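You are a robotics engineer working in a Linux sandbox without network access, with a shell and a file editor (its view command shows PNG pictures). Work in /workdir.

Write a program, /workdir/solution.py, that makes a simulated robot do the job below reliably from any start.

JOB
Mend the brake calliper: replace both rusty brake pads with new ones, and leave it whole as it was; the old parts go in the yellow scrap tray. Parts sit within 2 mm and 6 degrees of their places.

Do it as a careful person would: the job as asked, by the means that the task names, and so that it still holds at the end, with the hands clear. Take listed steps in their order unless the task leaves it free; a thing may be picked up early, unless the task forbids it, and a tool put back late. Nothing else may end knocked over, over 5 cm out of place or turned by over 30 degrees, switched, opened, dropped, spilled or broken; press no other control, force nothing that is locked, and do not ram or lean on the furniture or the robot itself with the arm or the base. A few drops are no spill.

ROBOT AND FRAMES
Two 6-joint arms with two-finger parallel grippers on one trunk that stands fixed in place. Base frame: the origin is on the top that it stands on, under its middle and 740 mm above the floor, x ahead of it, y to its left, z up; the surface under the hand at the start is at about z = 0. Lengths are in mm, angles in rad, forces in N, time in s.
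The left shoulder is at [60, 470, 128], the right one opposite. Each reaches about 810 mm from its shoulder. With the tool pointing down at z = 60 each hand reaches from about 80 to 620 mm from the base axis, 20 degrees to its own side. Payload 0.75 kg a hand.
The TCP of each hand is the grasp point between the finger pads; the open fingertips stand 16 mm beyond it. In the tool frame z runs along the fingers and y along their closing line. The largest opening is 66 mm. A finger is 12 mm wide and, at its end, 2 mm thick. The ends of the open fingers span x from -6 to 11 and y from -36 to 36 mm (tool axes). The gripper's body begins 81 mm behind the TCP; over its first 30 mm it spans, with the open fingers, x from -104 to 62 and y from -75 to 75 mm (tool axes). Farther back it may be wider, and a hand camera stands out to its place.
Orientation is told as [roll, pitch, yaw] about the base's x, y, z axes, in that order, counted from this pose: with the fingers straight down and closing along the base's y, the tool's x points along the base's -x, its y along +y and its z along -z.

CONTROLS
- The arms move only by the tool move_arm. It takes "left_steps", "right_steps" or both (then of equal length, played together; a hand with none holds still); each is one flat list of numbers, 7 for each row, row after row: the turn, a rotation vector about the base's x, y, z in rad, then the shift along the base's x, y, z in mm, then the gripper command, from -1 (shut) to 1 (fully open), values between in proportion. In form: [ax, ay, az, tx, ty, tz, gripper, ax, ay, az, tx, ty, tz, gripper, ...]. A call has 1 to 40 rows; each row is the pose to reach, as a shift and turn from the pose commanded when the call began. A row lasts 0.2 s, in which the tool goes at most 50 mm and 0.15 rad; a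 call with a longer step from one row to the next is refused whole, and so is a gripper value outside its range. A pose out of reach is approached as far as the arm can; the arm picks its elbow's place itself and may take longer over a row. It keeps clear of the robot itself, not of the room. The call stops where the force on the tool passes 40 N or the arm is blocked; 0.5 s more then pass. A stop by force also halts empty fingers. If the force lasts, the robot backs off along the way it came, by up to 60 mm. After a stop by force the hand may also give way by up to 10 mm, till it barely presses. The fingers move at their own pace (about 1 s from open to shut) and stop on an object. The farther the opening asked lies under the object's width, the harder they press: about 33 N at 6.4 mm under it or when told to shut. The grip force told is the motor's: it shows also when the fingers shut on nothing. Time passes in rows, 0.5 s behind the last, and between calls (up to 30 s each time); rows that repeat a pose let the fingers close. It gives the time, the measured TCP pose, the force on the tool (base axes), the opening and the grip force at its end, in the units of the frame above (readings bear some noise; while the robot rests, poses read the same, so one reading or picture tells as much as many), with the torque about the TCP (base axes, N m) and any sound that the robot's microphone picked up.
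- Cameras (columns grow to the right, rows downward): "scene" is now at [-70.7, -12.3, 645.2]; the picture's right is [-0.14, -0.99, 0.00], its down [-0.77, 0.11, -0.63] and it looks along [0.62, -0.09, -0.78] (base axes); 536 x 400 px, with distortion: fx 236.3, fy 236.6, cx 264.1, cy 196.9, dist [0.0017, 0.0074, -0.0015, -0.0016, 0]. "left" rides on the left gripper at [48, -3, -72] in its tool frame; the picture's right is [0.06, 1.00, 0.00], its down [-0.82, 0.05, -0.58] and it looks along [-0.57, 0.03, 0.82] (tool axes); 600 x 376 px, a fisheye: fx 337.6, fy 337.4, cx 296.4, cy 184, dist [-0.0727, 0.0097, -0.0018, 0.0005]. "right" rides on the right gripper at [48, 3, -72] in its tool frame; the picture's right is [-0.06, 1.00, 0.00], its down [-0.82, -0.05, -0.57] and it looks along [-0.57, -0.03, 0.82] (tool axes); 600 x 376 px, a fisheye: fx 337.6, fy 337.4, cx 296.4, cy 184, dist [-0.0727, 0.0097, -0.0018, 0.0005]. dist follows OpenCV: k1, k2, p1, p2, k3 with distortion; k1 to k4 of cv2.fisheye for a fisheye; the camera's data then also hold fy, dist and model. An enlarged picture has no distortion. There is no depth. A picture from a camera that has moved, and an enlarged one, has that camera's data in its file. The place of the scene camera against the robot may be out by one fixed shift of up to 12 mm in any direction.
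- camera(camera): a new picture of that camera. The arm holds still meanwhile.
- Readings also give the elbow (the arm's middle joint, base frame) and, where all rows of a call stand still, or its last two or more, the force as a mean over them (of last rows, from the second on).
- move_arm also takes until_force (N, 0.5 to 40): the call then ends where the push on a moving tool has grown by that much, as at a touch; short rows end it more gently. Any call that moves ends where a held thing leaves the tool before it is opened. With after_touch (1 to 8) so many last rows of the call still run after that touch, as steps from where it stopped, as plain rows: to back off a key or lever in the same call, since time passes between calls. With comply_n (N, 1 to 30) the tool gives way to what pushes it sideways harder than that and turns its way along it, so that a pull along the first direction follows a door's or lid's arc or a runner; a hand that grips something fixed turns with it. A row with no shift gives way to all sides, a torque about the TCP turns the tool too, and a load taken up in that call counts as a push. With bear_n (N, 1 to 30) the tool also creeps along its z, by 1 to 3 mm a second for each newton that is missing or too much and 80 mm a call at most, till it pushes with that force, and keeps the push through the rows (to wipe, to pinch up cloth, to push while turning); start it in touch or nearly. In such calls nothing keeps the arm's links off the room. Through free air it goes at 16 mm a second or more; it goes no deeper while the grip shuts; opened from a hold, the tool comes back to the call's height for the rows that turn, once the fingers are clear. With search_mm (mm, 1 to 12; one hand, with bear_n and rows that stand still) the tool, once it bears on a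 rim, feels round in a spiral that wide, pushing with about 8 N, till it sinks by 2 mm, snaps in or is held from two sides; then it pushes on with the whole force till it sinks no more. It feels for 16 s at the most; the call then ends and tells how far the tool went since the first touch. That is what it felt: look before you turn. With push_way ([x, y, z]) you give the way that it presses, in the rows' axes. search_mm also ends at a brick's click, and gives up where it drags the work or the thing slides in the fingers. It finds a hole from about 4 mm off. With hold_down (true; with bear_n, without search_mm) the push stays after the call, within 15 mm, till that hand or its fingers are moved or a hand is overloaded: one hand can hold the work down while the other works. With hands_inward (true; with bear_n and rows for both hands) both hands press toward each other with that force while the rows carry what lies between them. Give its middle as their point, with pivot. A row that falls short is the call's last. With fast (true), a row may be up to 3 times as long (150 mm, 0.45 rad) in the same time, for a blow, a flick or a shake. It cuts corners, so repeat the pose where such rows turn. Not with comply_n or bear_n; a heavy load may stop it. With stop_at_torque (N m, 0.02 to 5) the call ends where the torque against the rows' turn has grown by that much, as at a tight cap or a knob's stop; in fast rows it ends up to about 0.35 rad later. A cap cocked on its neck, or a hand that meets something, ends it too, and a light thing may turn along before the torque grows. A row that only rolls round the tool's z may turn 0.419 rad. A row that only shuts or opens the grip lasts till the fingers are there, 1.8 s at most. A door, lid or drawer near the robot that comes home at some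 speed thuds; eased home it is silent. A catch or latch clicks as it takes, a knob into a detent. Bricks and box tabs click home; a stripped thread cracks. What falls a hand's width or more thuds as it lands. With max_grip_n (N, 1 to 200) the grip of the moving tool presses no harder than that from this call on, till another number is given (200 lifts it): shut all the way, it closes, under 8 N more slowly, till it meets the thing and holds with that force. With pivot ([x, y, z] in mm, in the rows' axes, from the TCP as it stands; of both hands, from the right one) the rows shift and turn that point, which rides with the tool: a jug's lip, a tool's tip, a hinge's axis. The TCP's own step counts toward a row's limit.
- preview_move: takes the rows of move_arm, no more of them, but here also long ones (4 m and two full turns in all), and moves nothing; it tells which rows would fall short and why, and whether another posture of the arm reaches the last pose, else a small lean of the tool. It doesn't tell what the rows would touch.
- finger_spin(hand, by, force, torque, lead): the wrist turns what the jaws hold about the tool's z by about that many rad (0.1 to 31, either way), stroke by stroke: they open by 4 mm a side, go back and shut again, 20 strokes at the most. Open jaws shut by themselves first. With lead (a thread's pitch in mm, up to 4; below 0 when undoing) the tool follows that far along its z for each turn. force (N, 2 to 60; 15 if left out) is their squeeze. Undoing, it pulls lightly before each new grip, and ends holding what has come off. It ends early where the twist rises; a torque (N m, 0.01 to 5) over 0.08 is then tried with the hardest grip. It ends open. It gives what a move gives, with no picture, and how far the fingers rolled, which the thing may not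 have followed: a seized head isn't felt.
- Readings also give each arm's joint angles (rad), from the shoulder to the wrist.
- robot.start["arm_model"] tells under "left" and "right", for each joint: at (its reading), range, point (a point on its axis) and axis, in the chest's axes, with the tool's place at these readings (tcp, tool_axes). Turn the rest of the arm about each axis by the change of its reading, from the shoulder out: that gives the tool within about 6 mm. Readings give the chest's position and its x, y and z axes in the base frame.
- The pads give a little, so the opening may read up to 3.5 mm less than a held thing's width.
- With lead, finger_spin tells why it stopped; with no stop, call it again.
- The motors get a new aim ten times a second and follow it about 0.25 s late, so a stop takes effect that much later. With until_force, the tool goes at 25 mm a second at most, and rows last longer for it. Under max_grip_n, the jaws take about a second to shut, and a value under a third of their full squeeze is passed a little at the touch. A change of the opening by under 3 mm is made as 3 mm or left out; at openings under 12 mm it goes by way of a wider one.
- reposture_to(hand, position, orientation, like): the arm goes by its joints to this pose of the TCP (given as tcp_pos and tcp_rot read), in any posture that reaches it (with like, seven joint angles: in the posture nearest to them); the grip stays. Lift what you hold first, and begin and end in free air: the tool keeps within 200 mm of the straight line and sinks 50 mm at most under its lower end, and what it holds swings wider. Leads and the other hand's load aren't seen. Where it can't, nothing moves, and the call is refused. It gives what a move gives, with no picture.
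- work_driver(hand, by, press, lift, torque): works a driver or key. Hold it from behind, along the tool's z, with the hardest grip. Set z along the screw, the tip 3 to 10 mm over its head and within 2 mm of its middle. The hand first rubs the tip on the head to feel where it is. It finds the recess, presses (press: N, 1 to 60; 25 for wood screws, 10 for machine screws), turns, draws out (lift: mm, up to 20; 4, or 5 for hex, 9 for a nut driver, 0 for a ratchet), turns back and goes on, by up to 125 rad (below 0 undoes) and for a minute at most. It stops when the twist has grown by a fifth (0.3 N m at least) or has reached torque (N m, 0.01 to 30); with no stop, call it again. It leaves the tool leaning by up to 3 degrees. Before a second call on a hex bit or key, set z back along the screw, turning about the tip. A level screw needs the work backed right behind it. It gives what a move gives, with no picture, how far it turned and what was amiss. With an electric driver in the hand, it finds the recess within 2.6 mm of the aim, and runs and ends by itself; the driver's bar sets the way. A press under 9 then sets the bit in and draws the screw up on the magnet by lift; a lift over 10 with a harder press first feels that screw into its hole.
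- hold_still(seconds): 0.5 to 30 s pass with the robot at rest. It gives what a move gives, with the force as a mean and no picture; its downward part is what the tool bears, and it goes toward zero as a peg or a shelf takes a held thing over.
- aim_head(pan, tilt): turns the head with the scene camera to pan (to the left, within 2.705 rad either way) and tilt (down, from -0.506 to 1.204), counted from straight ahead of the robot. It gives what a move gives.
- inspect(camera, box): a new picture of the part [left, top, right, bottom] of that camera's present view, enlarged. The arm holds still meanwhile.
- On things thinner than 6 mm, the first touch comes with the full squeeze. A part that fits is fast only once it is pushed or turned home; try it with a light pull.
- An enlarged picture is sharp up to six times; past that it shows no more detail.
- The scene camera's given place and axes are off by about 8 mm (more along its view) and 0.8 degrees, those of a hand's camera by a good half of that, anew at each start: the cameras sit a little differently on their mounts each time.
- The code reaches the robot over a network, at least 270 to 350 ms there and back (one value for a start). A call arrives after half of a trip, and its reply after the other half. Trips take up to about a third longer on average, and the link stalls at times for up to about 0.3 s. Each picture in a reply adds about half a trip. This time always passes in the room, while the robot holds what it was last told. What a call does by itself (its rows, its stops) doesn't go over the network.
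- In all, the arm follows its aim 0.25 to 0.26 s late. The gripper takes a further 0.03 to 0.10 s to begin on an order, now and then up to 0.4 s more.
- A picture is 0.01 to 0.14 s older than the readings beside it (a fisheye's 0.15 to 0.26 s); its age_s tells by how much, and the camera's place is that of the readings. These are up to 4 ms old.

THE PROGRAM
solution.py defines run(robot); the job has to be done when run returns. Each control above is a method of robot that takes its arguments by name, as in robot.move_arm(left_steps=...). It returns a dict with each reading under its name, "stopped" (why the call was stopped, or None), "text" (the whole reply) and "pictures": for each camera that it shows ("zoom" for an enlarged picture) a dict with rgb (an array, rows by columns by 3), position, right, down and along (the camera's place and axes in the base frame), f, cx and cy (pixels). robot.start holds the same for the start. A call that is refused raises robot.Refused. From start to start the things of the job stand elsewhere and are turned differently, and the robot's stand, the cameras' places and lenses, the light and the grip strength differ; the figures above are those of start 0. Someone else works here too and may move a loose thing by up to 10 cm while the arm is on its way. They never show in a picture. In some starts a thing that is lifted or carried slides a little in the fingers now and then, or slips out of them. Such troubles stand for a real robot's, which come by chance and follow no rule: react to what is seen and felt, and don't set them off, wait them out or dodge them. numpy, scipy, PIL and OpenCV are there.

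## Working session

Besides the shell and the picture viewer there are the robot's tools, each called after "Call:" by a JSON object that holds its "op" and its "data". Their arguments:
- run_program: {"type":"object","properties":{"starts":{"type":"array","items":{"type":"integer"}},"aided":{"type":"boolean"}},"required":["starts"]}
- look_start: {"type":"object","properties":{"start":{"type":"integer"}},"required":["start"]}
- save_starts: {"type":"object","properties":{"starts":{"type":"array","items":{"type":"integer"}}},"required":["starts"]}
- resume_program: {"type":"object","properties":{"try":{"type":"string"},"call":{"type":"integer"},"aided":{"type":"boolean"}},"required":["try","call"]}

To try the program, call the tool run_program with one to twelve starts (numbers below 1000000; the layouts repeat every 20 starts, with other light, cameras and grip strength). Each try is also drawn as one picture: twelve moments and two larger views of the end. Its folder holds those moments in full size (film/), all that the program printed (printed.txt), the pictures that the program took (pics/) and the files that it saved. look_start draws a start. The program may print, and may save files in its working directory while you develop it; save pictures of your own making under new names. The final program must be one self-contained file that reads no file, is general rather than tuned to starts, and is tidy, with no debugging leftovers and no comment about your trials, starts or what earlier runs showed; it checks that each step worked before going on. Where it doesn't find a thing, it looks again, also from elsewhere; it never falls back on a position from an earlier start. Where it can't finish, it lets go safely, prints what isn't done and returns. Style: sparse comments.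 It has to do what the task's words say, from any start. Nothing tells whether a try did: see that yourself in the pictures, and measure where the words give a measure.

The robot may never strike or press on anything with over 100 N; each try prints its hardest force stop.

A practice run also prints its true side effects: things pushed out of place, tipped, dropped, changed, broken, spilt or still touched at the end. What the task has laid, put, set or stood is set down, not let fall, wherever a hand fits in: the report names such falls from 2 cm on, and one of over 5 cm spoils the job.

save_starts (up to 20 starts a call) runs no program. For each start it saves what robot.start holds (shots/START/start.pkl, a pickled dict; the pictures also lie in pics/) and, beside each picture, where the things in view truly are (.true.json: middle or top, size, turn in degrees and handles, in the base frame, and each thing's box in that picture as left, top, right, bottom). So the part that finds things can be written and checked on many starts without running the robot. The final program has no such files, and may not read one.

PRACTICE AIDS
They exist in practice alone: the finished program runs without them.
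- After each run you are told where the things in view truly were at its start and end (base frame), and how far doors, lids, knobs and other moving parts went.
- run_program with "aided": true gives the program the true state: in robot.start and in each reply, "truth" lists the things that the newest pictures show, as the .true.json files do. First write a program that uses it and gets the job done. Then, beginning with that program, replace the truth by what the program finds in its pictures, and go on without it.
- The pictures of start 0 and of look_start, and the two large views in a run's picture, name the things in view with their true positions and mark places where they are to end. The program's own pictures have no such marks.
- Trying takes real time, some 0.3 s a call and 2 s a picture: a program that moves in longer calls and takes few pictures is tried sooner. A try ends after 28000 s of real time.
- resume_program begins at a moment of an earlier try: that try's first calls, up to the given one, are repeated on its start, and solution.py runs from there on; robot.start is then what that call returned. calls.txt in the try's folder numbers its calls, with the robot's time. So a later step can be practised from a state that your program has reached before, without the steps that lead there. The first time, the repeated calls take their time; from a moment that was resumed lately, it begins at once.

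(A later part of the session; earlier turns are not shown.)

```bash
cd /workdir && cat src/50_bench.py
```

```text
# ---------------------------------------------------------------- what is where

class Thing:
    def __init__(self, name, body, colour, on=None, at=None):
        self.name, self.body, self.colour, self.on, self.at = name, body, colour, on, at
        self.last, self.tried = None, []

    @property
    def known(self):
        return self.on.known if isinstance(self.on, Thing) else self.at is not None

    @property
    def pose(self):
        return self.at if self.on is None else self.on.pose @ self.at

    def put(self, on, pose):
        self.on, self.at = on, pose if on is None else inv(on.pose) @ pose

    def lose(self):
        self.last, self.on, self.at = self.pose, None, None

    def corners(self):
        return apply(self.pose, self.body.corners)


class Bench:
    """Keeps the things' places and the arms' joint offsets in one Kalman filter."""

    def __init__(self, robot):
        self.robot, self.head = robot, Head(robot)
        self.left, self.right = self.arms = Arm(robot, 'left'), Arm(robot, 'right')
        self.tray, self.calliper = Thing('scrap tray', TRAY, YELLOW), Thing('calliper', CALLIPER, GOLD)
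        self.stand, self.rest = Thing('pad stand', STAND, WOOD), Thing('pin rest', REST, WOOD)
        self.pin = Thing('pad pin', PIN, STEEL, self.calliper, PIN_SEAT)
        self.old = [Thing('rusty pad', OLD_PAD, RUST, self.calliper, T) for T in PAD_SEATS]
        self.new = [Thing('new pad', NEW_PAD, RED, self.stand, T) for T in STAND_SLOTS]
        self.fixtures, self.parts = [self.tray, self.calliper, self.stand, self.rest], [self.pin, *self.old, *self.new]
        self.slots = {item: slice(6 * k, 6 * k + 6) for k, item in enumerate([*self.arms, self.head, *self.fixtures])}
        self.covariance = np.diag(np.r_[np.tile(rad([1, 1, 1, 2.5, 2.5, 2.5]), 2), 15, 15, np.zeros(28)] ** 2)
        self.last_seen_from = {arm: arm.q for arm in self.arms}

    def carried(self, holder):
        return [part for part in self.parts if part.on is holder]

    def scene(self, pic, without=()):
        bodies = [(t.body, t.pose) for t in self.fixtures + self.parts if t.known and t not in without]
        bodies += [(finger_model(arm.opening, MASK), arm.pose) for arm in self.arms]
        return [(body, inv(pic.pose) @ pose) for body, pose in bodies]

    def obstacles(self, part):
        return [(t.body, t.pose) for t in self.fixtures + self.parts if t.known and t is not part]

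    def room(self, hand, pose, part):
        """How far a hand model keeps off the bench and all on it but the part."""
        return min(min(body.gap(apply(inv(T) @ pose, hand.points)), hand.gap(apply(inv(pose) @ T, body.points[::5])))
                   for body, T in [(BENCH, np.eye(4)), *self.obstacles(part)])

    def whole(self, thing):
        """What to look for: the stand is sought together with its pads."""
        parts = self.carried(thing) if thing is self.stand else []
        solids = [(apply(t.at, points), colour) for t in parts for points, colour in t.body.shape]
        return [thing, *parts], Body(thing.body.shape + solids) if parts else thing.body

    def place(self, thing, pose, by_head=False):
        """Start afresh with a fixture; a place from the head camera shares that camera's error."""
        thing.put(None, pose)
        k, head, C = self.slots[thing], self.slots[self.head], self.covariance
        C[k] = C[head] * by_head
        C[:, k] = C[:, head] * by_head
        C[k, k] += np.diag([6 if by_head else 30] * 2 + [1.5, 0.002, 0.002, 0.15]) ** 2

    def spot(self, eye, thing):
        """Search a camera's view for a fixture."""
        (group, body), overview = self.whole(thing), eye.look()
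        others = self.scene(overview, group)
        found = [search_level(overview, body, pose, rad(np.arange(0, 360, 30)), others)
                 for pose in blobs(overview, body, thing.colour, others)]
        for _, pose in sorted(found, key=lambda f: -f[0])[:3]:
            pic = eye.look(apply(pose, body.middle + 1.6 * (body.corners - body.middle)))
            others, fits = self.scene(pic, group), []
            for quarter in range(4):
                score, T = search_level(pic, body, pose, rad(np.arange(-40, 41, 10) + 90 * quarter), others, 14)
                T, share, _ = fit(pic, body, inv(pic.pose) @ T, others, (8, 6, 4, 2.5, 1.5), (15, 0.05))
                fits.append((share + score, share, T))
            _, share, T = max(fits, key=lambda f: f[0])
            if share > 0.55:
                middle = on_level(pic, apply(T, body.middle), body.middle[2])
                pose = shift(middle) @ turn(Z * heading(pic.pose @ T)) @ shift(-body.middle)
                self.place(thing, pose, eye is self.head)
                return True
        return False

    def update(self, arm, pic, thing, seen, noise):
        a, t = self.slots[arm], self.slots[thing]
        self.covariance[a, a] += np.diag((0.006 * (arm.q - self.last_seen_from[arm])) ** 2 + 0.001 ** 2)
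        self.last_seen_from[arm] = arm.q

        def miss(x):
            expected = inv(arm.camera(arm.bias + x[a]) @ pic.aim) @ nudge(thing.pose, x[t])
            return offset(np.eye(4), inv(expected @ centred) @ seen @ centred)

        centred = shift(self.whole(thing)[1].middle)
        x, noise = np.zeros(len(self.covariance)), 4 * noise + np.diag(np.repeat([0.2, 0.003], 3) ** 2)
        for _ in range(2):
            r, H = miss(x), np.zeros((6, len(x)))
            for k in np.r_[a, t]:
                H[:, k] = (r - miss(x + 1e-5 * np.eye(len(x))[k])) / 1e-5
            gain = self.covariance @ H.T @ inv(H @ self.covariance @ H.T + noise)
            x = gain @ (r + H @ x)
        self.covariance -= gain @ H @ self.covariance
        for item, k in self.slots.items():
            if isinstance(item, Arm):
                item.bias = item.bias + x[k]
            elif item.at is not None:
                item.at = nudge(item.at, x[k])
        pic.pose = arm.camera(arm.bias) @ pic.aim

    def track(self, arm, pic, thing, least=0.36):
        """Refit a fixture in a hand's picture; False if it isn't about where it was."""
        group, body = self.whole(thing)
        others, expected = self.scene(pic, group), inv(pic.pose) @ thing.pose
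        T, share, noise = fit(pic, body, expected, others, (3, 2, 1.2, 0.7, 0.5), (5, 0.04))
        for reach, enough in ((25, 0.6), (55, 0.45)):
            if share < enough:
                wide = search(pic, body, expected, others, reach)[0]
                wide = fit(pic, body, wide, others, (10, 7, 5, 3, 2, 1.2, 0.7, 0.5), (15, 0.08))
                T, share, noise = max((T, share, noise), (wide[0], wide[1] - 0.03, wide[2]), key=lambda f: f[1])
        moved = thing is not self.calliper and norm(offset(expected, T)[:3]) > 4
        if share < max(least, 0.48 * moved):
            return False
        if moved:
            self.place(thing, thing.pose)
        self.update(arm, pic, thing, T, noise)
        return True

    def measure(self, pic, part, pose, guesses):
        """The refitted pose of a pad or the pin, from where it was or else from the guesses."""
        others, expected = self.scene(pic, [part, self.tray]), inv(pic.pose) @ pose
        sight, best = unit(apply(expected, part.body.middle)), (expected, 0.0)
        for depth in (0, -3, 3) if part is self.pin else (0,):
            T, share, _ = fit(pic, part.body, shift(sight * depth) @ expected, others, (3, 2, 1.2, 0.7, 0.5), (3, 0.05))
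            best = max(best, (T, share - 0.01 * abs(depth)), key=lambda f: f[1])
        for guess in (pose, *guesses):
            if best[1] < 0.6:
                T = search(pic, part.body, inv(pic.pose) @ guess, others, 12, steps=17)[0]
                T, share, _ = fit(pic, part.body, T, others, (6, 4, 3, 2, 1.2, 0.7, 0.5), (8, 0.2))
                best = max(best, (T, share - 0.1), key=lambda f: f[1])
        still = part is not self.pin and norm(offset(expected, best[0])[:3]) < 2
        return pic.pose @ best[0] if best[1] > (0.32 if still else 0.42) else None

    def sight(self, pic, part, place):
        """The pose of a part that lies anyhow near a place, or None."""
        if part is self.pin:
            step, spread, tilts = 10, (4, 0.03), [turn(X * -0.08) @ turn(Y * np.pi / 6)]
        else:
            step, spread, tilts = 20, (15, 0.3), [turn(X * a) for a in rad([90, -90, 50, -50, 125, -125, 0])]
        yaws = rad(np.arange(0, 360, step))
        attitudes = [turn(Z * yaw) @ T @ shift(-part.body.middle) for yaw in yaws for T in tilts]
        others, fits = self.scene(pic, [part, self.tray]), [(0, 0, None)]
        for trace in [p for p in traces(pic, part.colour, others) if norm((p - place)[:2]) < 110][:3]:
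            found = [search(pic, part.body, inv(pic.pose) @ shift(trace) @ T, others, 30, 32, 25) for T in attitudes]
            for T, _ in sorted(found, key=lambda f: -f[1])[:len(found) // 6]:
                T, share, _ = fit(pic, part.body, T, others, (8, 6, 4, 3, 2, 1.2, 0.7, 0.5), spread)
                shown = pic.inside(pic.project(apply(T, outline(part.body, T, others)[0]))).sum()
                share *= min(2 * shown / max(len(outline(part.body, T, ())[0]), 1), 1)
                colour = search(pic, part.body, T, others, 1, steps=3)[1]
                fits.append((share + (glint(pic, T) if part is self.pin else colour), share, pic.pose @ T))
        score, share, pose = max(fits, key=lambda f: f[0])
        return pose if share > 0.42 and score > 0.7 else None
```

```bash
cd /workdir && cp -r src src_v6 && cat src/10_geometry.py src/20_models.py && cat dev/build.py dev/sub.py dev/brief.sh
```

```text
"""Replace the two pads of a brake calliper.

Every part is found by fitting a 3D model to the camera pictures, and the hands are steered by those fits.
Frames are 4x4 matrices, lengths are in mm.
"""
from itertools import product

import cv2
import numpy as np
from scipy.spatial import ConvexHull
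from scipy.spatial.transform import Rotation

inv, norm, rad = np.linalg.inv, np.linalg.norm, np.radians
X, Y, Z = np.eye(3)


# ---------------------------------------------------------------- frames

def frame(R, p=(0, 0, 0)):
    T = np.eye(4)
    T[:3, :3], T[:3, 3] = R, p
    return T


def shift(*p):
    return frame(np.eye(3), np.ravel(p))


def turn(v):
    return frame(Rotation.from_rotvec(v).as_matrix())


def rotvec(T):
    return Rotation.from_matrix(T[:3, :3]).as_rotvec()


def apply(T, P):
    return np.asarray(P, float) @ T[:3, :3].T + T[:3, 3]


def unit(v):
    return v / np.maximum(norm(v, axis=-1, keepdims=True), 1e-12)


def offset(A, B):
    """Shift and turn, in the common frame, that take A to B."""
    return np.r_[B[:3, 3] - A[:3, 3], rotvec(B @ inv(A))]


def nudge(T, d):
    return frame((turn(d[3:]) @ T)[:3, :3], T[:3, 3] + d[:3])


def heading(T):
    return np.arctan2(T[1, 0], T[0, 0])


# ---------------------------------------------------------------- models

OTHER, GREEN, IRON, BLACK, STEEL, LINING, GOLD, YELLOW, RUST, RED, WOOD, MIRROR, MASK = range(13)
# Mean and spread of log(r/g), log(g/b) and log brightness.
COLOURS = np.array([
    [0, 0, 0, 1, 1, 1],
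    [-0.28, 0.13, 4.5, 0.09, 0.09, 0.7],
    [0.03, 0.02, 4.3, 0.07, 0.08, 0.55],
    [0.04, 0.10, 3.8, 0.10, 0.30, 0.45],
    [0.00, 0.03, 5.1, 0.09, 0.11, 0.6],
    [0.05, 0.05, 4.5, 0.08, 0.09, 0.8],
    [0.21, 0.70, 4.5, 0.09, 0.22, 0.8],
    [0.18, 0.95, 5.0, 0.12, 0.45, 0.6],
    [0.41, 0.36, 4.2, 0.10, 0.16, 0.7],
    [0.95, 0.12, 4.3, 0.32, 0.17, 0.8],
    [0.18, 0.26, 4.9, 0.06, 0.08, 0.6],
    [-0.08, 0.06, 4.6, 0.20, 0.15, 1.0],
    [0, 0, 0, 1, 1, 1]], np.float32)


def prism(outline, axis, lo, hi):
    outline = np.asarray(outline, float)
    return np.vstack([np.insert(outline, axis, h, 1) for h in (lo, hi)])


def box(x0, x1, y0, y1, z0, z1):
    return prism([(x0, y0), (x1, y0), (x1, y1), (x0, y1)], 2, z0, z1)


def lathe(a, b, axis, profile, sides=24, phase=0.0):
    t = phase + np.arange(sides) * 2 * np.pi / sides
    return np.vstack([np.insert(np.c_[a + r * np.cos(t), b + r * np.sin(t)], axis, h, 1) for h, r in profile])


def mirrored(half):
    return np.vstack([half, np.multiply(half, [-1, 1])])


def rounded(hx, hy, z0, z1, r):
    ball = lathe(0, 0, 2, [(r * np.sin(a), r * np.cos(a)) for a in rad(np.arange(-90, 91, 22.5))], 16)
    return np.vstack([ball + corner for corner in box(r - hx, hx - r, r - hy, hy - r, z0 + r, z1 - r)])


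class Body:
    """A union of convex solids, each (points, colour); those in `hiding` only hide what lies behind them."""

    def __init__(self, solids, hiding=()):
        self.shape, self.solids, edges = solids, [], []
        for k, (points, colour) in enumerate([*solids, *hiding]):
            hull = ConvexHull(points)
            planes = hull.equations[np.unique(hull.equations.round(4), axis=0, return_index=True)[1]]
            middle = (points.max(0) + points.min(0)) / 2
            self.solids.append((planes, colour, middle, norm(points - middle, axis=1).max()))
            for face, (corners, beside) in enumerate(zip(hull.simplices, hull.neighbors)):
                for c, other in enumerate(beside):
                    n1, n2 = hull.equations[face, :3], hull.equations[other, :3]
                    if k < len(solids) and other > face and n1 @ n2 < 0.99999:
                        edges.append(np.r_[points[np.delete(corners, c)].ravel(), n1, n2])
        self.edges = np.array(edges)
        self.points = np.linspace(self.edges[:, :3], self.edges[:, 3:6], 12).reshape(-1, 3)
        self.corners = box(*np.c_[self.points.min(0), self.points.max(0)].ravel())
        self.middle = self.corners.mean(0)

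    def gap(self, P):
        """About how far the nearest of the points keeps off the body."""
        return min((P @ planes[:, :3].T + planes[:, 3]).max(1).min() for planes, *_ in self.solids)

    def cast(self, eye, rays):
        far, colours, normals = np.full(len(rays), np.inf), np.zeros(len(rays), int), np.zeros((len(rays), 3))
        for planes, colour, middle, radius in self.solids:
            v = middle - eye
            near = np.flatnonzero(v @ v - (rays @ v) ** 2 < radius ** 2)
            slope = rays[near] @ planes[:, :3].T
            slope[np.abs(slope) < 1e-9] = 1e-9
            t = -(planes[:, :3] @ eye + planes[:, 3]) / slope
            entry = np.where(slope < 0, t, -np.inf)
            t_in, t_out = entry.max(1), np.where(slope > 0, t, np.inf).min(1)
            hit = (t_in < t_out) & (t_in > 0) & (t_in < far[near])
            k = near[hit]
            far[k], colours[k], normals[k] = t_in[hit], colour, planes[entry[hit].argmax(1), :3]
        return far, colours, normals


def calliper_model():
    """Origin under the middle of the base plate; the pin enters along +y."""
    housing = rounded(47.2, 26, 30, 64.3, 6.9)
    solids = [(box(-64, 64, -74.1, 74.1, 0.3, 7.6), IRON),
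              (lathe(-18, 40, 2, [(69, 7), (74, 7)], 6), STEEL),
              (lathe(18, 42, 2, [(68, 4), (76, 4)], 12), IRON),
              (prism(mirrored([(1.7, 40), (1.7, 61.8), (0.7, 64.4)]), 0, -38.8, 38.8), STEEL)]
    hiding = [(lathe(-18, 40, 2, [(60, 8), (69, 8)]), MASK), (box(-44, 44, -20, 20, 38, 40), OTHER),
              (box(-25, 25, -18, 18, 7, 31), IRON)]
    for s in (-1, 1):
        side, end = housing.copy(), housing.copy()
        side[:, 1] = s * np.maximum(s * side[:, 1], 14.6)
        end[:, 0] = s * np.maximum(s * end[:, 0], 42)
        solids += [(side, GOLD), (end, GOLD),
                   (lathe(0, 81, 1, [(s * 13.4, 8.55), (s * 22.55, 8.55)]), GOLD),
                   (prism(mirrored([(12, 63), (8.5, 81)]), 1, s * 13.45, s * 22.5), GOLD),
                   (lathe(s * 18, 46, 1, [(20, 16.5), (47, 16.5), (50, 13.5)]), GOLD),
                   (lathe(s * 51.4, 47.2, 1, [(-4, 5.8), (-2, 7.8), (14.7, 7.8), (16.7, 5.8)]), GOLD)]
        solids += [(lathe(s * 53, t * 63, 2, [(7.6, 4.1), (11, 4.1)], 6), STEEL) for t in (-1, 1)]
        hiding += [(prism([(s * 44, 36), (s * 44, 54), (s * 84, 40), (s * 84, 16), (s * 70, 16)], 1, -11, -4), IRON),
                   (lathe(s * 51.4, 47.2, 1, [(16, 7), (37, 7)], 12), IRON)]
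    return Body(solids, hiding)


def pad_model(colour):
    """Origin in the middle of the back's lower edge; the lining faces +y and the ear points along z."""
    solids = [(prism(mirrored([(35.2, 0), (38, 3), (38, 25), (33, 29), (10, 31)]), 1, 0, 3.6), colour),
              (prism(mirrored([(10, 25), (10, 47), (6, 51)]), 1, 0, 3.6), colour)]
    solids += [(prism([(s * 0.8, 3.6), (s * 33.4, 3.6), (s * 31.6, 8.9), (s * 0.8, 8.9)], 2, 2.4, 26), LINING)
               for s in (-1, 1)]
    return Body(solids, [(lathe(0, 41, 1, [(-0.02, 3.75), (3.62, 3.75)], 12), OTHER)])


def fingers(opening, near, far, colour):
    """Tool axes, with the origin midway between the fingertips."""
    return [(np.vstack([box(-4.92 - 0.366 * s, 4.92 + 0.2 * s, side * (opening / 2 - 0.14 + 0.102 * s),
                            side * (opening / 2 + 1.56 + 0.443 * min(s, 55)), -s, -s) for s in (near, far)]), colour)
            for side in (-1, 1)]


def finger_model(opening, colour):
    return Body(fingers(opening, 0, 30, colour), fingers(opening, 29, 70, colour))


def hand_model(opening=None):
    """The hand's body and, given an opening, its fingers; with a margin that grows away from the fingertips."""
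    solids = [box(-108, 60, -75, 75, -130, -97), box(20, 72, -24, 24, -130, -78)]
    if opening:
        solids += [points for points, _ in fingers(opening, 0, 30, BLACK) + fingers(opening, 29, 70, BLACK)]
    return Body([(P - 0.08 * np.sign(P) * P[:, 2:] * (1, 1, 0), BLACK) for P in solids])


BENCH = Body([(box(-200, 700, -700, 700, -100, 0), GREEN)], [(lathe(0, 0, 2, [(0, 62), (400, 30)], 8), MASK)])
CALLIPER, OLD_PAD, NEW_PAD = calliper_model(), pad_model(RUST), pad_model(RED)
TRAY = Body([(np.vstack([lathe(x, y, 2, [(0, 7.5), (26, 9.8), (28, 9.8)], 16)
                         for x in (-54.7, 54.7) for y in (-75.1, 75.1)]), YELLOW)])
# The pin's origin is under its head, and it points along +y.
PIN = Body([(lathe(0, 0, 1, [(-16, 6.95), (0, 6.95)], 6, np.pi / 2), MIRROR),
            (lathe(0, 0, 1, [(0, 2.5), (43, 2.5), (47, 1)], 12), STEEL)])
STAND = Body([(box(-26, 26, -40, 40, 0.3, 6.4), WOOD)]
             + [(box(-26, 26, y0, y1, 6.4, 19.7), WOOD) for y0, y1 in ((-40, -29.9), (-20.2, 20.2), (29.9, 40))])
REST = Body([(box(-20, 20, -26.1, 26.1, 1.6, 4.7), WOOD), (box(-20, 20, -23.7, -16, 4.7, 10.15), WOOD),
             (box(-20, 20, 12.45, 20, 4.7, 14), WOOD)])

EAR, HEAD, POINT = np.array([(0, 1.8, 41), (0, -10, 0), (0, 47, 0)])
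# Where a part can be gripped, the proper place first: point, closing axis and width.
PAD_GRIPS = [(EAR, X, 20), ((22, 1.8, 15), Z, 28), ((-22, 1.8, 15), Z, 28)]
PIN_GRIPS = [(HEAD, X, 12), ((0, 12, 0), X, 5), ((0, 25, 0), X, 5)]
HALF_TURN = turn(Z * np.pi)
PIN_SEAT = shift(0, -22.5, 81)
PIN_ON_REST = shift(0, -12, 17.4)
PAD_SEATS = [T @ shift(0, -10.8, 40) @ turn(X * -0.02) for T in (np.eye(4), HALF_TURN)]
STAND_SLOTS = [T @ shift(0, -29.25, 6.3) @ turn(X * -0.05) for T in (np.eye(4), HALF_TURN)]
import glob,sys
s='\n\n\n'.join(open(f).read().strip('\n') for f in sorted(glob.glob('/workdir/src/*.py')))+'\n'
if 'clean' not in sys.argv: s+=f"\n_DROPS = {sys.argv[1] if len(sys.argv)>1 else '{}'}\n"+open('/workdir/dev/debug.py').read()
open('/workdir/solution.py','w').write(s)
compile(s,'solution.py','exec'); print(len(s.splitlines()),'lines')
def sub(p,*pairs):
    s=open(p).read()
    for a,b in pairs:
        assert a in s,(p,a)
        s=s.replace(a,b)
    open(p,'w').write(s)
def between(p,a,b,new):
    s=open(p).read(); i=s.index(a); j=s.index(b,i) if b else len(s); open(p,'w').write(s[:i]+new+s[j:])
# brief.sh RUN [from-pattern]: steps and troubles
f=$(ls -d runs/$1*|head -1)/log.txt
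awk -v p="${2:-.}" '$0~p{f=1} f' $f | grep -E "^==|make_out|TROUBLE|stray|STOPPED|forced${3:+|$3}" | sed -E 's/(new pad|pad pin|rusty pad) ([0-9.]+ )*([0-9.]+) at/\3/; s/ +/ /g' | cut -c1-150
```

```bash
cd /workdir && cat src/30_vision.py && cat dev/debug.py
```

```text
# ---------------------------------------------------------------- vision

def features(rgb, blur=1.0):
    x = np.log(cv2.GaussianBlur(rgb.astype(np.float32), (0, 0), blur) + 10)
    return np.dstack([x[..., 0] - x[..., 1], x[..., 1] - x[..., 2], x.mean(2)])


def likeness(F, colour):
    c = COLOURS[colour]
    return np.exp(-0.5 * np.sum(((F - c[..., :3]) / c[..., 3:]) ** 2, -1))


def sample(image, uv):
    uv = uv.astype(np.float32)
    return cv2.remap(image, uv[..., 0], uv[..., 1], cv2.INTER_LINEAR, borderMode=cv2.BORDER_REPLICATE)


class Picture:
    def __init__(self, data, tint=0.0):
        self.data, self.rgb = data, np.asarray(data['rgb'])
        self.size = np.array(self.rgb.shape[1::-1])
        self.focal = np.array([data['f'], data.get('fy', data['f'])])
        self.centre = np.array([data['cx'], data['cy']])
        axes = np.array([data['right'], data['down'], data['along']]).T
        self.pose = frame(Rotation.from_matrix(axes).as_matrix(), data['position'])
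        self.features = features(self.rgb) - np.float32(tint)
        self.aim, self.maps = np.eye(4), {}

    def map(self, colour):
        if colour not in self.maps:
            self.maps[colour] = np.sqrt(likeness(self.features, colour))
        return self.maps[colour]

    def tint(self):
        """The camera's colour cast, judged by the green bench."""
        bench = self.features[likeness(self.features, GREEN) > 0.3]
        return np.r_[np.median(bench[:, :2], 0) - COLOURS[GREEN, :2], 0] if len(bench) > 2000 else np.zeros(3)

    def project(self, P):
        xy = P[..., :2] / np.maximum(P[..., 2:], 1e-3)
        r = np.maximum(norm(xy, axis=-1, keepdims=True), 1e-9)
        if self.data.get('model') == 'fisheye':
            xy = xy / r * np.arctan(r) * np.polyval(np.r_[self.data['dist'][::-1], 1], np.arctan(r) ** 2)
        elif 'dist' in self.data:
            k1, k2, p1, p2, k3 = self.data['dist']
            xy = xy * (np.polyval([k3, k2, k1, 1], r * r) + 2 * (xy @ [p2, p1])[..., None]) + r * r * [p2, p1]
        return self.centre + self.focal * xy

    def rays(self, uv):
        uv = np.asarray(uv, float)
        xy = (uv - self.centre) / self.focal
        for _ in range(25 if 'dist' in self.data else 0):
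            miss = (uv - self.project(np.insert(xy, 2, 1, -1))) / self.focal
            grow = 1 + 0.5 * np.sum(xy * xy, -1, keepdims=True) if self.data.get('model') == 'fisheye' else 1
            xy = xy + miss * grow
        return unit(np.insert(xy, 2, 1, -1))

    def inside(self, uv, margin=3):
        return np.all((uv > margin) & (uv < self.size - 1 - margin), -1)


def shoot(robot, camera, lens, tint, points):
    """A camera's whole view, or an enlarged picture of points given in its frame."""
    if points is None:
        return Picture(robot.camera(camera=camera)['pictures'][camera], tint)
    uv = lens.project(points)
    half = np.clip(np.ptp(uv, axis=0).max() / 2, 0.17 * lens.focal[0], lens.size[1] / 2)
    middle = np.clip((uv.min(0) + uv.max(0)) / 2, half, lens.size - half)
    reply = robot.inspect(camera=camera, box=[int(v) for v in (*(middle - half), *(middle + half))])
    return Picture(reply['pictures']['zoom'], tint)


def cast(scene, rays):
    """Distance, colour and normal of what each ray meets in a list of (body, pose in the camera's frame)."""
    far, colours, normals = np.full(len(rays), 1e4), np.zeros(len(rays), int), np.zeros((len(rays), 3))
    for body, T in scene:
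        R = T[:3, :3]
        t, c, n = body.cast(-R.T @ T[:3, 3], rays @ R)
        k = t < far
        far[k], colours[k], normals[k] = t[k], c[k], n[k] @ R.T
    return far, colours, normals


def outline(body, T, others, count=700, gap=0.25):
    """Points on the body's visible edges, with the way across each and the colours on its two sides."""
    E = body.edges
    front1, front2 = (np.sum(E[:, k:k + 3] * (inv(T)[:3, 3] - E[:, :3]), 1) > 0 for k in (6, 9))
    E = E[(front1 != front2) | (front1 & (np.sum(E[:, 6:9] * E[:, 9:], 1) < 0.8))]
    span = E[:, 3:6] - E[:, :3]
    ends = np.cumsum(norm(span, axis=1))
    at = np.arange(0.2, ends[-1], max(0.5, ends[-1] / count / 2))
    k = np.searchsorted(ends, at)
    along = unit(span[k])
    P = E[k, 3:6] - along * (ends[k] - at)[:, None]
    Q = apply(T, P)
    across = unit(np.cross(Q, along @ T[:3, :3].T))
    scene = [(body, T), *others]
    (t1, c1, n1), (t2, c2, n2) = (cast(scene, unit(Q + s * gap * across)) for s in (-1, 1))
    distance = norm(Q, axis=1)
    seen = (np.maximum(t1, t2) > distance - 1) & (np.abs(np.minimum(t1, t2) - distance) < 4) & (Q[:, 2] > 20)
    crease = (np.abs(t1 - t2) > 4) | (np.sum(n1 * n2, 1) < 0.8)
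    seen &= ((c1 != c2) | crease & (c1 != YELLOW)) & (c1 != MASK) & (c2 != MASK)
    return P[seen], along[seen], (across @ T[:3, :3])[seen], np.c_[c1, c2][seen]


def match_edges(pic, T, edges, reach):
    """For each model point, the likeliest picture edge within `reach` mm."""
    uv = pic.project(apply(T, edges[0]))
    P, along, across, colours = (e[pic.inside(uv)] for e in edges)
    if len(P) < 12:
        return None
    uv = pic.project(apply(T, P))
    tangent = unit(pic.project(apply(T, P + 0.1 * along)) - uv)
    step = (pic.project(apply(T, P + 0.1 * across)) - uv) * 10
    normal = tangent[:, ::-1] * [-1, 1]
    scale = np.median(np.abs(np.sum(step * normal, 1)))
    normal *= np.sign(np.sum(step * normal, 1))[:, None]
    pixels = max(reach * scale, 2.0)
    pitch = max(0.5, pixels / 20)
    side = int(np.ceil(2.5 / pitch))
    s = np.arange(-int(pixels / pitch) - side, int(pixels / pitch) + side + 1) * pitch
    line = uv[:, None] + s[:, None] * normal[:, None]
    image = cv2.GaussianBlur(np.sqrt(pic.rgb / np.float32(255)), (0, 0), max(0.8, pitch))
    profile = sum(sample(image, line + k * tangent[:, None]) for k in (-1.5, 0, 1.5)) / 3
    slope = norm(np.gradient(profile, axis=1), axis=2) / min(pitch, 1)
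    F = sample(pic.features, line)
    own1, own2 = likeness(F, colours[:, :1]), likeness(F, colours[:, 1:])
    fit1 = np.where(colours[:, :1] == OTHER, 1 - 0.8 * own2, own1)[:, :-2 * side]
    fit2 = np.where(colours[:, 1:] == OTHER, 1 - 0.8 * own1, own2)[:, 2 * side:]
    before, here, after = (slope[:, side + k:len(s) - side + k] for k in (-1, 0, 1))
    s = s[side:-side]
    quality = ((here >= before) & (here > after)) * np.clip(here / 0.04 - 0.15, 0, 1)
    quality = quality * np.sqrt(np.minimum(2 * fit1 + 0.02, 1) * np.minimum(2 * fit2 + 0.02, 1))
    best = np.arange(len(P)), (quality * (1 + 4 * np.minimum(here, 0.1)) * np.exp(-(s / pixels) ** 2)).argmax(1)
    bend = np.minimum(before - 2 * here + after, -1e-6)[best]
    found = s[best[1]] + pitch * np.clip(0.5 * (before - after)[best] / bend, -0.5, 0.5)
    return P, uv + found[:, None] * normal, normal, quality[best], pixels


def fit(pic, body, T, others=(), reaches=(4, 2.5, 1.5, 0.8, 0.5), spread=(20, 0.2), guess=None):
    """Refine a pose in the camera's frame. Also returns the share of edges found and the pose's covariance."""
    centred = shift(body.middle)
    guess = (T if guess is None else guess) @ centred
    prior = np.repeat(spread, 6 // len(spread)) ** -2.0
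    for reach in reaches:
        matched = match_edges(pic, T, outline(body, T, others), reach)
        if matched is None:
            return T, 0.0, np.diag(1 / prior)
        P, target, normal, quality, pixels = matched
        C, P = T @ centred, P - body.middle

        def miss(pose):
            return np.sum((pic.project(apply(pose, P)) - target) * normal, 1)

        for k in range(6):
            r = miss(C)
            J = np.array([(miss(C @ nudge(np.eye(4), d)) - r) / d.sum() for d in np.diag([1e-3] * 3 + [1e-5] * 3)]).T
            width = max(pixels * 0.6 * 0.75 ** k, 0.6)
            w = quality / (1 + (r / width) ** 2) ** 2 / (2 * width) ** 2
            drift = offset(np.eye(4), inv(guess) @ C)
            covariance = inv(J.T @ (J * w[:, None]) + np.diag(prior))
            C = C @ nudge(np.eye(4), -covariance @ (J.T @ (w * r) + prior * drift))
        T = C @ inv(centred)
        share = np.mean((np.abs(miss(C)) < 0.5 * pixels) & (quality > 0.25))
    return T, share, covariance


def search(pic, body, T, others=(), reach=20, grid=48, steps=33):
    """Slide the model across the picture, by up to `reach` mm, to where its colours agree best."""
    def lattice(margin):
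        ends = uv.min(0) - margin, uv.max(0) + margin
        return np.stack(np.meshgrid(*np.linspace(*np.clip(ends, -0.15 * pic.size, 1.15 * pic.size), grid).T), -1)

    uv, middle = pic.project(apply(T, body.corners)), apply(T, body.middle)
    border, pixels = 0.1 * np.ptp(uv, axis=0).max(), reach * pic.focal[0] / norm(middle)
    points, window = lattice(border).reshape(-1, 2), lattice(border + pixels)
    far, colours, _ = cast([(body, T)], pic.rays(points))
    on = (colours != OTHER) & (colours != MASK)
    around = (cv2.dilate(on.reshape(grid, grid).astype(np.uint8), np.ones((7, 7))).ravel() > 0) & (far > 1e3)
    if on.sum() < 10 or middle[2] < 20 or np.any(window[-1, -1] < window[0, 0] + 5):
        return T, -1.0
    free = (cast(others, pic.rays(window.reshape(-1, 2)))[0] > np.median(far[on])).reshape(grid, grid)
    free = np.float32(free & pic.inside(window, 0))
    steps = np.linspace(-pixels, pixels, steps)
    shifts = np.stack(np.meshgrid(steps, steps), -1).reshape(-1, 2)

    def agreement(colour, k):
        if not k.any():
            return 0
        at = shifts[:, None] + points[k]
        seen = sample(free, (at - window[0, 0]) / (window[1, 1] - window[0, 0]))
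        return np.mean(seen * (sample(pic.map(colour), at) - 0.35), 1)

    weights = {colour: np.sqrt(np.sum(colours == colour)) for colour in np.unique(colours[on])}
    score = sum(w * (agreement(c, colours == c) - 0.7 * agreement(c, around)) for c, w in weights.items())
    score = score / sum(weights.values()) - 0.02 * np.sum((shifts / pixels) ** 2, 1)
    start = np.clip(pic.project(middle), 0, pic.size)
    a, b = pic.rays([start, start + shifts[score.argmax()]])
    return turn(np.cross(a, b)) @ T, score.max()


def on_level(pic, directions, height):
    """Where rays of the camera meet a level plane."""
    d = directions @ pic.pose[:3, :3].T
    return pic.pose[:3, 3] + d * (height - pic.pose[2, 3]) / np.minimum(d[..., 2:], -1e-3)


def search_level(pic, body, pose, turns, others=(), reach=20):
    """The best (score, pose) among poses turned about the vertical and shifted along the bench."""
    middle, found = apply(pose, body.middle), []
    for angle in turns:
        turned = shift(middle) @ turn(Z * angle) @ shift(-middle) @ pose
        T, score = search(pic, body, inv(pic.pose) @ turned, others, reach, grid=32, steps=15)
        found.append((score, shift(on_level(pic, apply(T, body.middle), middle[2]) - middle) @ turned))
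    return max(found, key=lambda f: f[0])


def blobs(pic, body, colour, others):
    """Poses that stand the body on each place within the arms' range that shows its main colour."""
    size = np.ptp(body.corners, axis=0).max() * pic.focal[0] / pic.pose[2, 3]
    like = cv2.GaussianBlur(pic.map(colour), (0, 0), size / 5)
    peaks = (like == cv2.dilate(like, np.ones((int(size / 2) + 1,) * 2))) & (like > 0.1)
    rays = pic.rays(np.argwhere(peaks)[np.argsort(-like[peaks]), ::-1])
    P = on_level(pic, rays, body.middle[2])
    wanted = (P[:, 0] > -60) & (P[:, 0] < 560) & (np.abs(P[:, 1]) < 500) & (cast(others, rays)[0] > 5e3)
    return [shift(p - body.middle) for p in P[wanted][:8]]


def traces(pic, colour, scene, grid=150):
    """Places on the scene that show a colour out of place, the clearest first. The picture's colour maps are
    left showing only what the scene doesn't explain."""
    rays = pic.rays(np.stack(np.meshgrid(*np.linspace((0, 0), pic.size - 1, grid).T), -1).reshape(-1, 2))
    far, colours, _ = cast([*scene, (BENCH, inv(pic.pose))], rays)
    expected = cv2.resize(colours.reshape(grid, grid).astype(np.uint8), pic.size, interpolation=cv2.INTER_NEAREST)
    explained = np.zeros(expected.shape, np.float32)
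    for c in np.unique(expected):
        there = cv2.dilate(np.uint8(expected == c), np.ones((9, 9)))
        plain = pic.features[..., 2] < np.median(pic.features[expected == c, 2]) + (0.35 if c == IRON else 9)
        explained = np.maximum(explained, there * (1 if c == MASK else plain * np.minimum(1.5 * pic.map(c), 1)))
    for c in range(MASK):
        pic.maps[c] = np.minimum(2 * pic.map(c), 1) * (1 - explained)
    odd = cv2.resize(pic.map(colour), (grid, grid), interpolation=cv2.INTER_AREA)
    cell = np.median(far) / pic.focal[0] * pic.size[0] / grid
    odd = cv2.GaussianBlur(odd, (0, 0), 10 / cell) - cv2.GaussianBlur(odd, (0, 0), 40 / cell)
    peaks = np.flatnonzero((odd == cv2.dilate(odd, np.ones((int(50 / cell) + 1,) * 2))) & (odd > 0.03))
    peaks = peaks[np.argsort(-odd.ravel()[peaks])]
    return apply(pic.pose, rays[peaks] * (far[peaks, None] - 6))


def glint(pic, T):
    """How much brighter than both its surroundings the shaft of a pin at this pose is, along most of its length."""
    across = unit(np.cross(T[:3, 1], T[:3, 3]))
    P = apply(T, np.outer(np.arange(3, 42, 2), Y))[:, None] + np.outer([-5, -1.5, -0.75, 0, 0.75, 1.5, 5], across)
    light = sample(pic.features[..., 2], pic.project(P))
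    return np.clip(np.percentile(light[:, 1:-1].max(1) - light[:, [0, -1]].max(1), 35), -0.5, 0.5)



# ================= DEBUG
import pickle, sys, traceback, time
np.set_printoptions(linewidth=200, suppress=True, precision=1)
import builtins, io
_TXT = io.StringIO()
def print(*a, **k):
    builtins.print(*a, file=_TXT)
    if str(a[0]).strip().startswith(('TROUBLE', 'STOPPED', 'Not done', 'Gave', 'calls', 'Done', '!!')): builtins.print(*a)
_LOG = []; _FITS = []; _N = [0]
class _R:
    def __init__(s, r): s._r = r; s.start = r.start; s.Refused = r.Refused
    def __getattr__(s, n):
        def call(**k):
            r = getattr(s._r, n)(**k); _N[0] += 1
            _LOG.append((n, k, r))
            if r.get('stopped'): print('   STOPPED', _N[0], n, r['stopped'])
            if 'heard' in r: print('   SOUND', _N[0], r['heard'])
            return r
        return call
def _rel(T):
    return f'{T[:3,3]} {np.degrees(rotvec(T))}'
_fit = fit
def fit(pic, body, T, others=(), *a, **k):
    out = _fit(pic, body, T, others, *a, **k); _FITS.append((_N[0], sys._getframe(1).f_code.co_name, body, T, list(others), out, pic.pose.copy())); return out
def _wrap(cls, name, after=None, before=None):
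    f = getattr(cls, name, None)
    if f is None: return
    def g(s, *a, **k):
        if before: before(s, *a, **k)
        r = f(s, *a, **k)
        if after: after(s, r, *a, **k)
        return r
    setattr(cls, name, g)
def _share(w=None): return ' '.join(f'{f[5][1]:.2f}' for f in _FITS[-12:] if f[0] == _N[0] and w in (None, f[1]))
_fix = [None]
def _t(s, r, arm, pic, thing, *a, **k):
    _fix[0] = thing
    print(f' {_N[0]} {arm.side[0]} {thing.name} {r} {_share()} tip {(inv(thing.pose)@arm.pose)[:3,3]} F {arm.force} w {arm.opening}')
_wrap(Bench, 'track', _t)
_wrap(Job, 'check_part', lambda s, r, arm, p, *a, **k: print(f'   {_N[0]} {p.name} {_share("measure")} at {_rel(inv(_fix[0].pose)@p.pose) if p.on and _fix[0].known else _rel(p.pose)}' + (f' in hand {_rel(upright()@p.at)}' if isinstance(p.on, Arm) else '')))
_wrap(Bench, 'spot', lambda s, r, e, t, *a, **k: print(f' {_N[0]} spot', t.name, r, _rel(t.pose) if r else '', [round(float(f[5][1]), 2) for f in _FITS if f[0] == _N[0]]))
_wrap(Arm, 'calibrate', lambda s, r, pic: print(f' {_N[0]} calibrate', r, _share(), _rel(inv(s.stated_mount) @ s.mount)))
for _n in 'remove_pin scrap fit_pad fit_pin push_pin straighten lay pick_up recover withdraw'.split():
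    _wrap(Job, _n, before=lambda s, *a, _n=_n, **k: print('==', _n, _N[0]))
_move = Arm.move
def _m(s, *g, **k):
    a = s.pose; _move(s, *g, **k)
    if k.get('push') is not None: print(f'     {_N[0]} push {k["push"]} went {offset(a, s.pose)[:3]} err {offset(g[-1], s.pose)[:3]} F {s.force} w {s.opening}')
Arm.move = _m
_wrap(Job, 'make_out', lambda s, r, arm, p, place, *a: print(f' {_N[0]} make_out', arm.side, p.name, place, r, _rel(p.pose) if r else '', getattr(p.on, 'name', None), sorted([round(float(f[5][1]), 2) for f in _FITS if f[0] == _N[0] and f[1] == 'sight'])[-2:]))
_wrap(Job, 'grasp', before=lambda s, arm, p, goal, w: p.on is None and print('   stray grasp', w, _rel(goal() @ inv(upright())), 'room', round(s.room(hand_model(w + 10), raised(goal(), SINK + 3), p), 1)))
_SIGHTS = []
_mo = Bench.scene
def _sc(s, pic, without=()):
    r = _mo(s, pic, without)
    if sys._getframe(1).f_code.co_name in ('sight', 'hiding_places'): _SIGHTS.append((_N[0], sys._getframe(1).f_locals['part'].name, pic.pose.copy(), r))
    return r
Bench.scene = _sc
_fly = Job.fly; _flights = {}; _rng = []
def _f(s, arm, goal):
    if not _rng: _rng.append(np.random.default_rng(int(abs(sum(s.robot.start['left_tcp_pos'])) * 10) + _DROPS.get('seed', 0)))
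    for p in s.carried(arm):
        w = sys._getframe(1).f_code.co_name; w = 'scrap' if w in ('lay', 'hover') and p in s.old else w
        n = _flights[w] = _flights.get(w, 0) + 1
        if n in _DROPS.get(w, ()):
            here = arm.pose; u = _rng[0].uniform(-0.15, 1.0)
            a, b = [raised(T, max(CLEAR - T[2, 3], 0)) for T in (here, goal)]
            arm.move(a, nudge(a, offset(a, b) * [1, 1, 1, 0, 0, 0] * max(u, 0)))
            arm.open(arm.opening + 8); arm.open(0)
            print('!! forced drop', p.name, _N[0], round(u, 2), arm.pose[:3, 3])
            raise Trouble('the held thing left the tool')
    _fly(s, arm, goal)
Job.fly = _f
_seen = set(); _r2 = []
def _shifter(name, which):
    f = getattr(Job, name)
    def g(s, *a):
        key = (name, id(a[0]) if a and isinstance(a[0], Thing) else a[0].tobytes() if a else 0)
        if _DROPS.get('shift') and key not in _seen:
            _seen.add(key)
            if not _r2: _r2.append(np.random.default_rng(int(abs(sum(s.robot.start['left_tcp_pos'])) * 10)))
            t = getattr(s, which); r, ang, yaw = _r2[0].uniform((15, 0, -0.3), (100, 6.28, 0.3))
            if t.known:
                t.at = shift(r * np.cos(ang), r * np.sin(ang), 0) @ t.at @ turn(Z * yaw)
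                print('!! belief shift', which, _N[0], round(r), round(np.degrees(ang)), round(np.degrees(yaw)))
        return f(s, *a)
    setattr(Job, name, g)
for _a in (('remove_pin', 'rest'), ('scrap', 'tray'), ('fit_pad', 'stand'), ('fit_pin', 'rest')): _shifter(*_a)
_sp = Job.slide_pin
Job.slide_pin = lambda s, out, limit: _sp(s, 18 if out < 0 and _DROPS.get('early') else out, limit)
_init = Trouble.__init__
def _ti(s, *a): _init(s, *a); print('   TROUBLE', _N[0], *a, _share())
Trouble.__init__ = _ti
_run = run
def run(robot):
    try: _run(_R(robot))
    except Exception: print('!!', traceback.format_exc())
    print('calls', _N[0], 'pictures', sum(n in ('inspect', 'camera') for n, _, _ in _LOG))
    open('log.txt', 'w').write(_TXT.getvalue())
    def plain(b): return dict(vars(b))
    cache = {}
    P = lambda b: cache.setdefault(id(b), plain(b))
    for n, k, r in _LOG:
        for p in r.get('pictures', {}).values(): p['rgb'] = cv2.imencode('.jpg', np.asarray(p['rgb']), [cv2.IMWRITE_JPEG_QUALITY, 97, cv2.IMWRITE_JPEG_SAMPLING_FACTOR, cv2.IMWRITE_JPEG_SAMPLING_FACTOR_444])[1]
    pickle.dump(dict(start=robot.start, log=_LOG, sights=[(n, w, pp, [(P(o), U) for o, U in oth]) for n, w, pp, oth in _SIGHTS], fits=[(n, w, P(b), T, [(P(o), U) for o, U in oth], out, pp) for n, w, b, T, oth, out, pp in _FITS]), open('log.pkl', 'wb'))
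```

```bash
cd /workdir && awk '/== fit_pin/{f=1} f' runs/031_start148/log.txt | cut -c1-190 | head -120
```

```text
== fit_pin 268
 271 r pin rest True 0.87 tip [ -0.9 -24.   62.2] F [-0.6  0.2  2. ] w 24.5
   272 pad pin 0.97 0.96 0.97 at [  0.7 -12.7  16.4] [ 1.  30.  -1.7]
 274 r pin rest True 0.87 tip [  0.6 -23.6  34.6] F [-0.3  1.   3.5] w 24.5
   275 pad pin 0.93 0.93 0.93 at [  0.9 -12.5  16.1] [ 1.  29.9 -1.7]
 278 r pin rest True 0.80 tip [  0.1 -23.5  12.2] F [-2.3 -3.7  1.4] w 24.5
   279 pad pin 0.94 0.93 0.95 at [  0.9 -13.   17.1] [ 0.3 29.8 -1.9]
 282 r pin rest True 0.81 tip [  1.1 -23.7  13.5] F [ 1.1  0.2 -4.7] w 24.5
   283 pad pin 0.93 0.93 0.94 at [  0.9 -12.9  16.8] [ 0.3 29.8 -1.9]
 285 r pin rest True 0.89 tip [  0.8 -23.7  13.4] F [ 0.6  0.8 -0.9] w 12.5
   286 pad pin 0.99 0.98 0.98 at [  1.4 -12.4  16.3] [ 0.4 29.  -1.3] in hand [ 0.2 11.6  1. ] [-9.4 29.1 -1.9]
 294 r calliper True 0.46 0.70 tip [ -0.2 -92.   77. ] F [-0.1  0.8 -4.9] w 12.5
   295 pad pin 0.83 0.84 0.81 at [ -1.1 -80.1  79.6] [ 0.3 -0.3  0.3] in hand [ 0.5 12.2  0.7] [-9.2 28.5 -2.1]
 301 r calliper True 0.70 tip [  1.2 -85.   78. ] F [-1.1 -4.3  0.9] w 12.5
   302 pad pin 0.83 0.83 0.83 at [  0.3 -73.3  80.7] [-0.   0.8  0.2] in hand [ 0.6 12.   0.8] [-9.1 29.5 -2.1]
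     303 push [-0.  0. -0.] went [-0.6  3.5 -1.1] err [-0.2 -1.5 -1.4] F [-1.7 -6.7  0.5] w 12.5
     304 push [-0.   1.2 -0. ] went [-1.   4.7  1. ] err [-1.3 -0.3 -0.9] F [-2.2 -6.  -0.7] w 12.5
     305 push [-0.   1.5 -0. ] went [1.  4.5 0.1] err [-0.7 -0.5 -1. ] F [-1.9 -7.9  0.2] w 12.5
     306 push [-0.   1.9 -0. ] went [0.1 5.  0.4] err [-0.6 -0.  -0.6] F [-2.  -7.8 -0.8] w 12.5
     307 push [-0.   1.9 -0. ] went [-0.3  5.5  0.1] err [-0.8  0.5 -0.5] F [-3.1 -9.1  0.1] w 12.5
     308 push [0. 0. 0.] went [-0.1  0.2  0.1] err [-0.1  0.2  0.1] F [-1.9 -7.3 -1.1] w 12.5
 309 r calliper True 0.72 tip [  0.6 -61.8  78.5] F [-1.9 -7.3 -1.1] w 12.5
   310 pad pin 0.83 0.83 0.83 at [ -0.2 -50.4  81.2] [-0.   0.1 -0.2] in hand [ 0.6 11.7  0.9] [-9.1 29.5 -2.1]
     311 push [-0.  0. -0.] went [ 1.6  1.  -2.6] err [ 1.5 -4.  -2.4] F [ -3.  -12.3   1.1] w 12.5
     312 push [-0.   3.2 -0. ] went [-0.3  0.7 -0. ] err [ 1.7 -4.2 -3.4] F [ -3.2 -15.6  -0.7] w 12.5
     313 push [-0.1  6.7 -0. ] went [-1.3  3.4  2.4] err [ 0.9 -1.6 -1.9] F [ 1.2 -8.8 -1.9] w 12.5
     314 push [-0.1  7.9 -0. ] went [ 0.1  3.1 -0.2] err [ 0.9 -1.9 -2.1] F [ -2.7 -18.8   0.5] w 12.5
   315 pad pin 0.78 0.80 0.77 at [  0.  -42.   80.7] [-0.4 -0.7 -0.4] in hand [ 0.6 11.9  0.9] [-9.1 28.8 -2.1]
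     316 push [-0.1  9.3 -0. ] went [-0.1  1.  -0.2] err [ 0.9 -4.  -2.4] F [ -2.6 -24.1   0.6] w 12.5
   317 pad pin 0.81 0.84 0.81 at [  0.  -41.3  80.5] [-0.7 -0.2 -0.5] in hand [ 0.6 11.7  0.9] [-9.1 28.7 -2.1]
     318 push [-0.1 12.7 -0. ] went [ 0.2  0.7 -0.4] err [ 1.1 -4.3 -2.9] F [ -1.8 -22.7   0.6] w 12.5
   319 pad pin 0.78 0.74 0.74 at [  0.2 -41.   80.1] [-0.7 -0.2 -0.4] in hand [ 0.6 11.2  1. ] [-9.1 28.6 -2. ]
     320 push [-0.2 16.5 -0. ] went [-0.3  2.7  0.2] err [ 0.9 -2.2 -3.1] F [ -0.5 -27.   -1.7] w 12.5
   321 pad pin 0.81 0.84 0.81 at [ -0.  -38.   80.3] [-0.4 -0.6 -0.4] in hand [ 0.6 11.5  0.9] [-9.1 28.1 -2. ]
     322 push [-0.2 18.1 -0. ] went [0.1 3.1 0.4] err [ 0.9 -1.9 -2.7] F [  0.2 -26.8  -1.5] w 12.5
   323 pad pin 0.77 0.77 0.78 at [ -0.  -35.5  80.7] [-0.3 -1.2  0.1] in hand [ 0.6 10.9  1. ] [-9.1 27.4 -1.9]
     324 push [-0.2 20.1 -0. ] went [0.  5.7 0.7] err [ 1.   0.7 -2.1] F [  0.9 -27.5  -2.7] w 12.2
   325 pad pin 0.88 0.89 0.88 at [  0.1 -31.5  81.4] [-0.1 -5.1  0.3] in hand [0.6 9.2 1.3] [-9.2 22.9 -1.6]
     326 push [-0.2 20.9 -0. ] went [-0.7  7.1  0.7] err [ 0.7  2.1 -1.2] F [  0.7 -26.6  -3.1] w 10.8
   327 pad pin 0.31 0.23 0.32 0.93 at [ -0.3 -27.1  82.2] [  0.6 -23.2   0.4] in hand [0.6 6.6 1.7] [-9.2  0.7  0.2]
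     328 push [0. 0. 0.] went [ 0.   0.3 -0.4] err [ 0.   0.3 -0.4] F [ 0.2 -0.2  2.9] w 10.8
 329 r calliper True 0.75 tip [  0.2 -33.1  79.2] F [ 0.2 -0.2  2.9] w 10.8
   330 pad pin 0.93 0.93 0.93 at [ -0.4 -26.9  82. ] [  0.4 -23.1   0.4] in hand [0.6 6.5 1.7] [-9.2  0.9  0.2]
 333 r calliper True 0.73 tip [  1.2 -33.3 101.6] F [-0.9 -0.6 -4.9] w 22.8
   334 pad pin 0.70 0.70 0.72 at [  0.  -26.3  81. ] [  0.  -23.3  -0. ]
== push_pin 334
 336 r calliper True 0.63 tip [  3.2 -54.3 100.6] F [ 6.   8.9 -0.8] w 5.5
 340 r calliper True 0.67 tip [  2.4 -54.9  75.5] F [-1.6 -3.2  1.7] w 5.5
     341 push [-0.  0. -0.] went [ 1.5  3.1 -1.9] err [ 1.4 -1.9 -1.9] F [-4.8 -8.6 -0.6] w 5.5
     342 push [-0.   1.5 -0. ] went [-1.2  2.6 -0.2] err [ 0.8 -2.4 -2.9] F [ -3.9 -10.8  -1.3] w 5.8
     343 push [-0.   3.4 -0. ] went [ 0.4  0.1 -0.1] err [ 1.3 -4.9 -3.8] F [ -2.8 -10.4   0.7] w 5.8
     344 push [-0.1  7.3 -0. ] went [0.  0.1 0.6] err [ 1.6 -4.9 -4.1] F [ -2.4 -16.5  -2.3] w 5.5
     345 push [-0.1 11.2 -0. ] went [-0.   0.1  0.1] err [ 1.9 -4.9 -4. ] F [ -2.6 -18.9  -3.9] w 5.5
     346 push [-0.2 15.1 -0. ] went [-0.3  0.3 -0.1] err [ 1.8 -4.7 -4.1] F [  1.5 -17.8  -2.5] w 5.5
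     347 push [-0.2 18.9 -0. ] went [0.  0.2 0.1] err [ 2.  -4.8 -4. ] F [ -0.9 -24.   -3.9] w 5.5
     348 push [-0.2 22.7 -0. ] went [-0.1 -0.   0.1] err [ 2.  -5.  -3.9] F [ -0.9 -28.   -5.1] w 5.2
     349 push [-0.3 26.7 -0. ] went [-0.3  1.6  0.1] err [ 1.8 -3.4 -3.8] F [  0.  -29.2  -8.5] w 5.0
   STOPPED 350 move_arm stopped in row 4 (right hand): the force on the tool passed its limit at 40 N (the readings are from after the stop); the commanded pose is now the measured one
   SOUND 350 snap
   TROUBLE 350 stopped in row 4 (right hand): the force on the tool passed its limit at 40 N (the readings are from after the stop); the commanded pose is now the measured one 
== recover 350
== fit_pin 353
== push_pin 353
 356 r calliper True 0.67 tip [  1.8 -55.9 101.7] F [0.5 0.8 0.7] w 5.5
 361 r calliper True 0.66 tip [  2.9 -54.8  74.9] F [-4.6 -7.4 -0.2] w 5.5
     362 push [-0.  0. -0.] went [1.1 4.2 0.1] err [ 1.5 -0.8 -0.5] F [-4.  -7.5 -1.4] w 5.5
     363 push [-0.   0.7 -0. ] went [-0.7  4.3  0.8] err [ 1.5 -0.7  0.1] F [-4.5 -7.9 -1.5] w 5.5
     364 push [-0.   1.2 -0. ] went [ 0.9  1.3 -2.7] err [ 2.7 -3.7 -2.5] F [ -4.4 -12.3  -0.6] w 5.8
     365 push [-0.   4.2 -0. ] went [-0.   0.2 -0.2] err [ 3.4 -4.8 -3.7] F [ -3.9 -15.8   0.4] w 5.5
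     366 push [-0.1  8.1 -0. ] went [0.4 0.1 0.3] err [ 4.5 -4.9 -4.5] F [ -1.4 -15.7  -4.2] w 5.5
     367 push [-0.1 12.  -0. ] went [-0.2  0.1  0.1] err [ 4.5 -4.8 -4.7] F [  0.8 -16.2  -3.1] w 5.5
     368 push [-0.2 15.9 -0. ] went [-0.1 -0.   0. ] err [ 4.4 -5.  -4.7] F [  1.  -21.3  -2.5] w 5.5
     369 push [-0.2 19.9 -0. ] went [ 0.1  0.2 -0.1] err [ 4.6 -4.8 -4.8] F [ -0.3 -26.3  -4.6] w 5.2
     370 push [-0.3 23.8 -0. ] went [0.1 0.  0.1] err [ 4.7 -4.9 -4.7] F [  0.9 -27.4  -3.5] w 5.5
     371 push [-0.3 27.8 -0. ] went [0. 0. 0.] err [ 4.7 -4.9 -4.7] F [  1.4 -31.5  -2.2] w 5.5
     372 push [-0.3 31.8 -0. ] went [-0.1  0.   0.1] err [ 4.6 -4.9 -4.6] F [  3.3 -35.8  -1.4] w 5.5
     373 push [0. 0. 0.] went [ 0.2 -0.4 -0.5] err [ 0.2 -0.4 -0.5] F [ 1.8  1.1 -0.8] w 5.8
 376 r calliper True 0.58 0.58 tip [  4.6 -36.7 106.7] F [-3.7 -7.4 -2. ] w 26.5
   377 pad pin 0.92 0.86 0.97 at [  0.  -23.2  81. ] [  0.  -24.3   0. ]
== withdraw 377
Done.
calls 379 pictures 105
```

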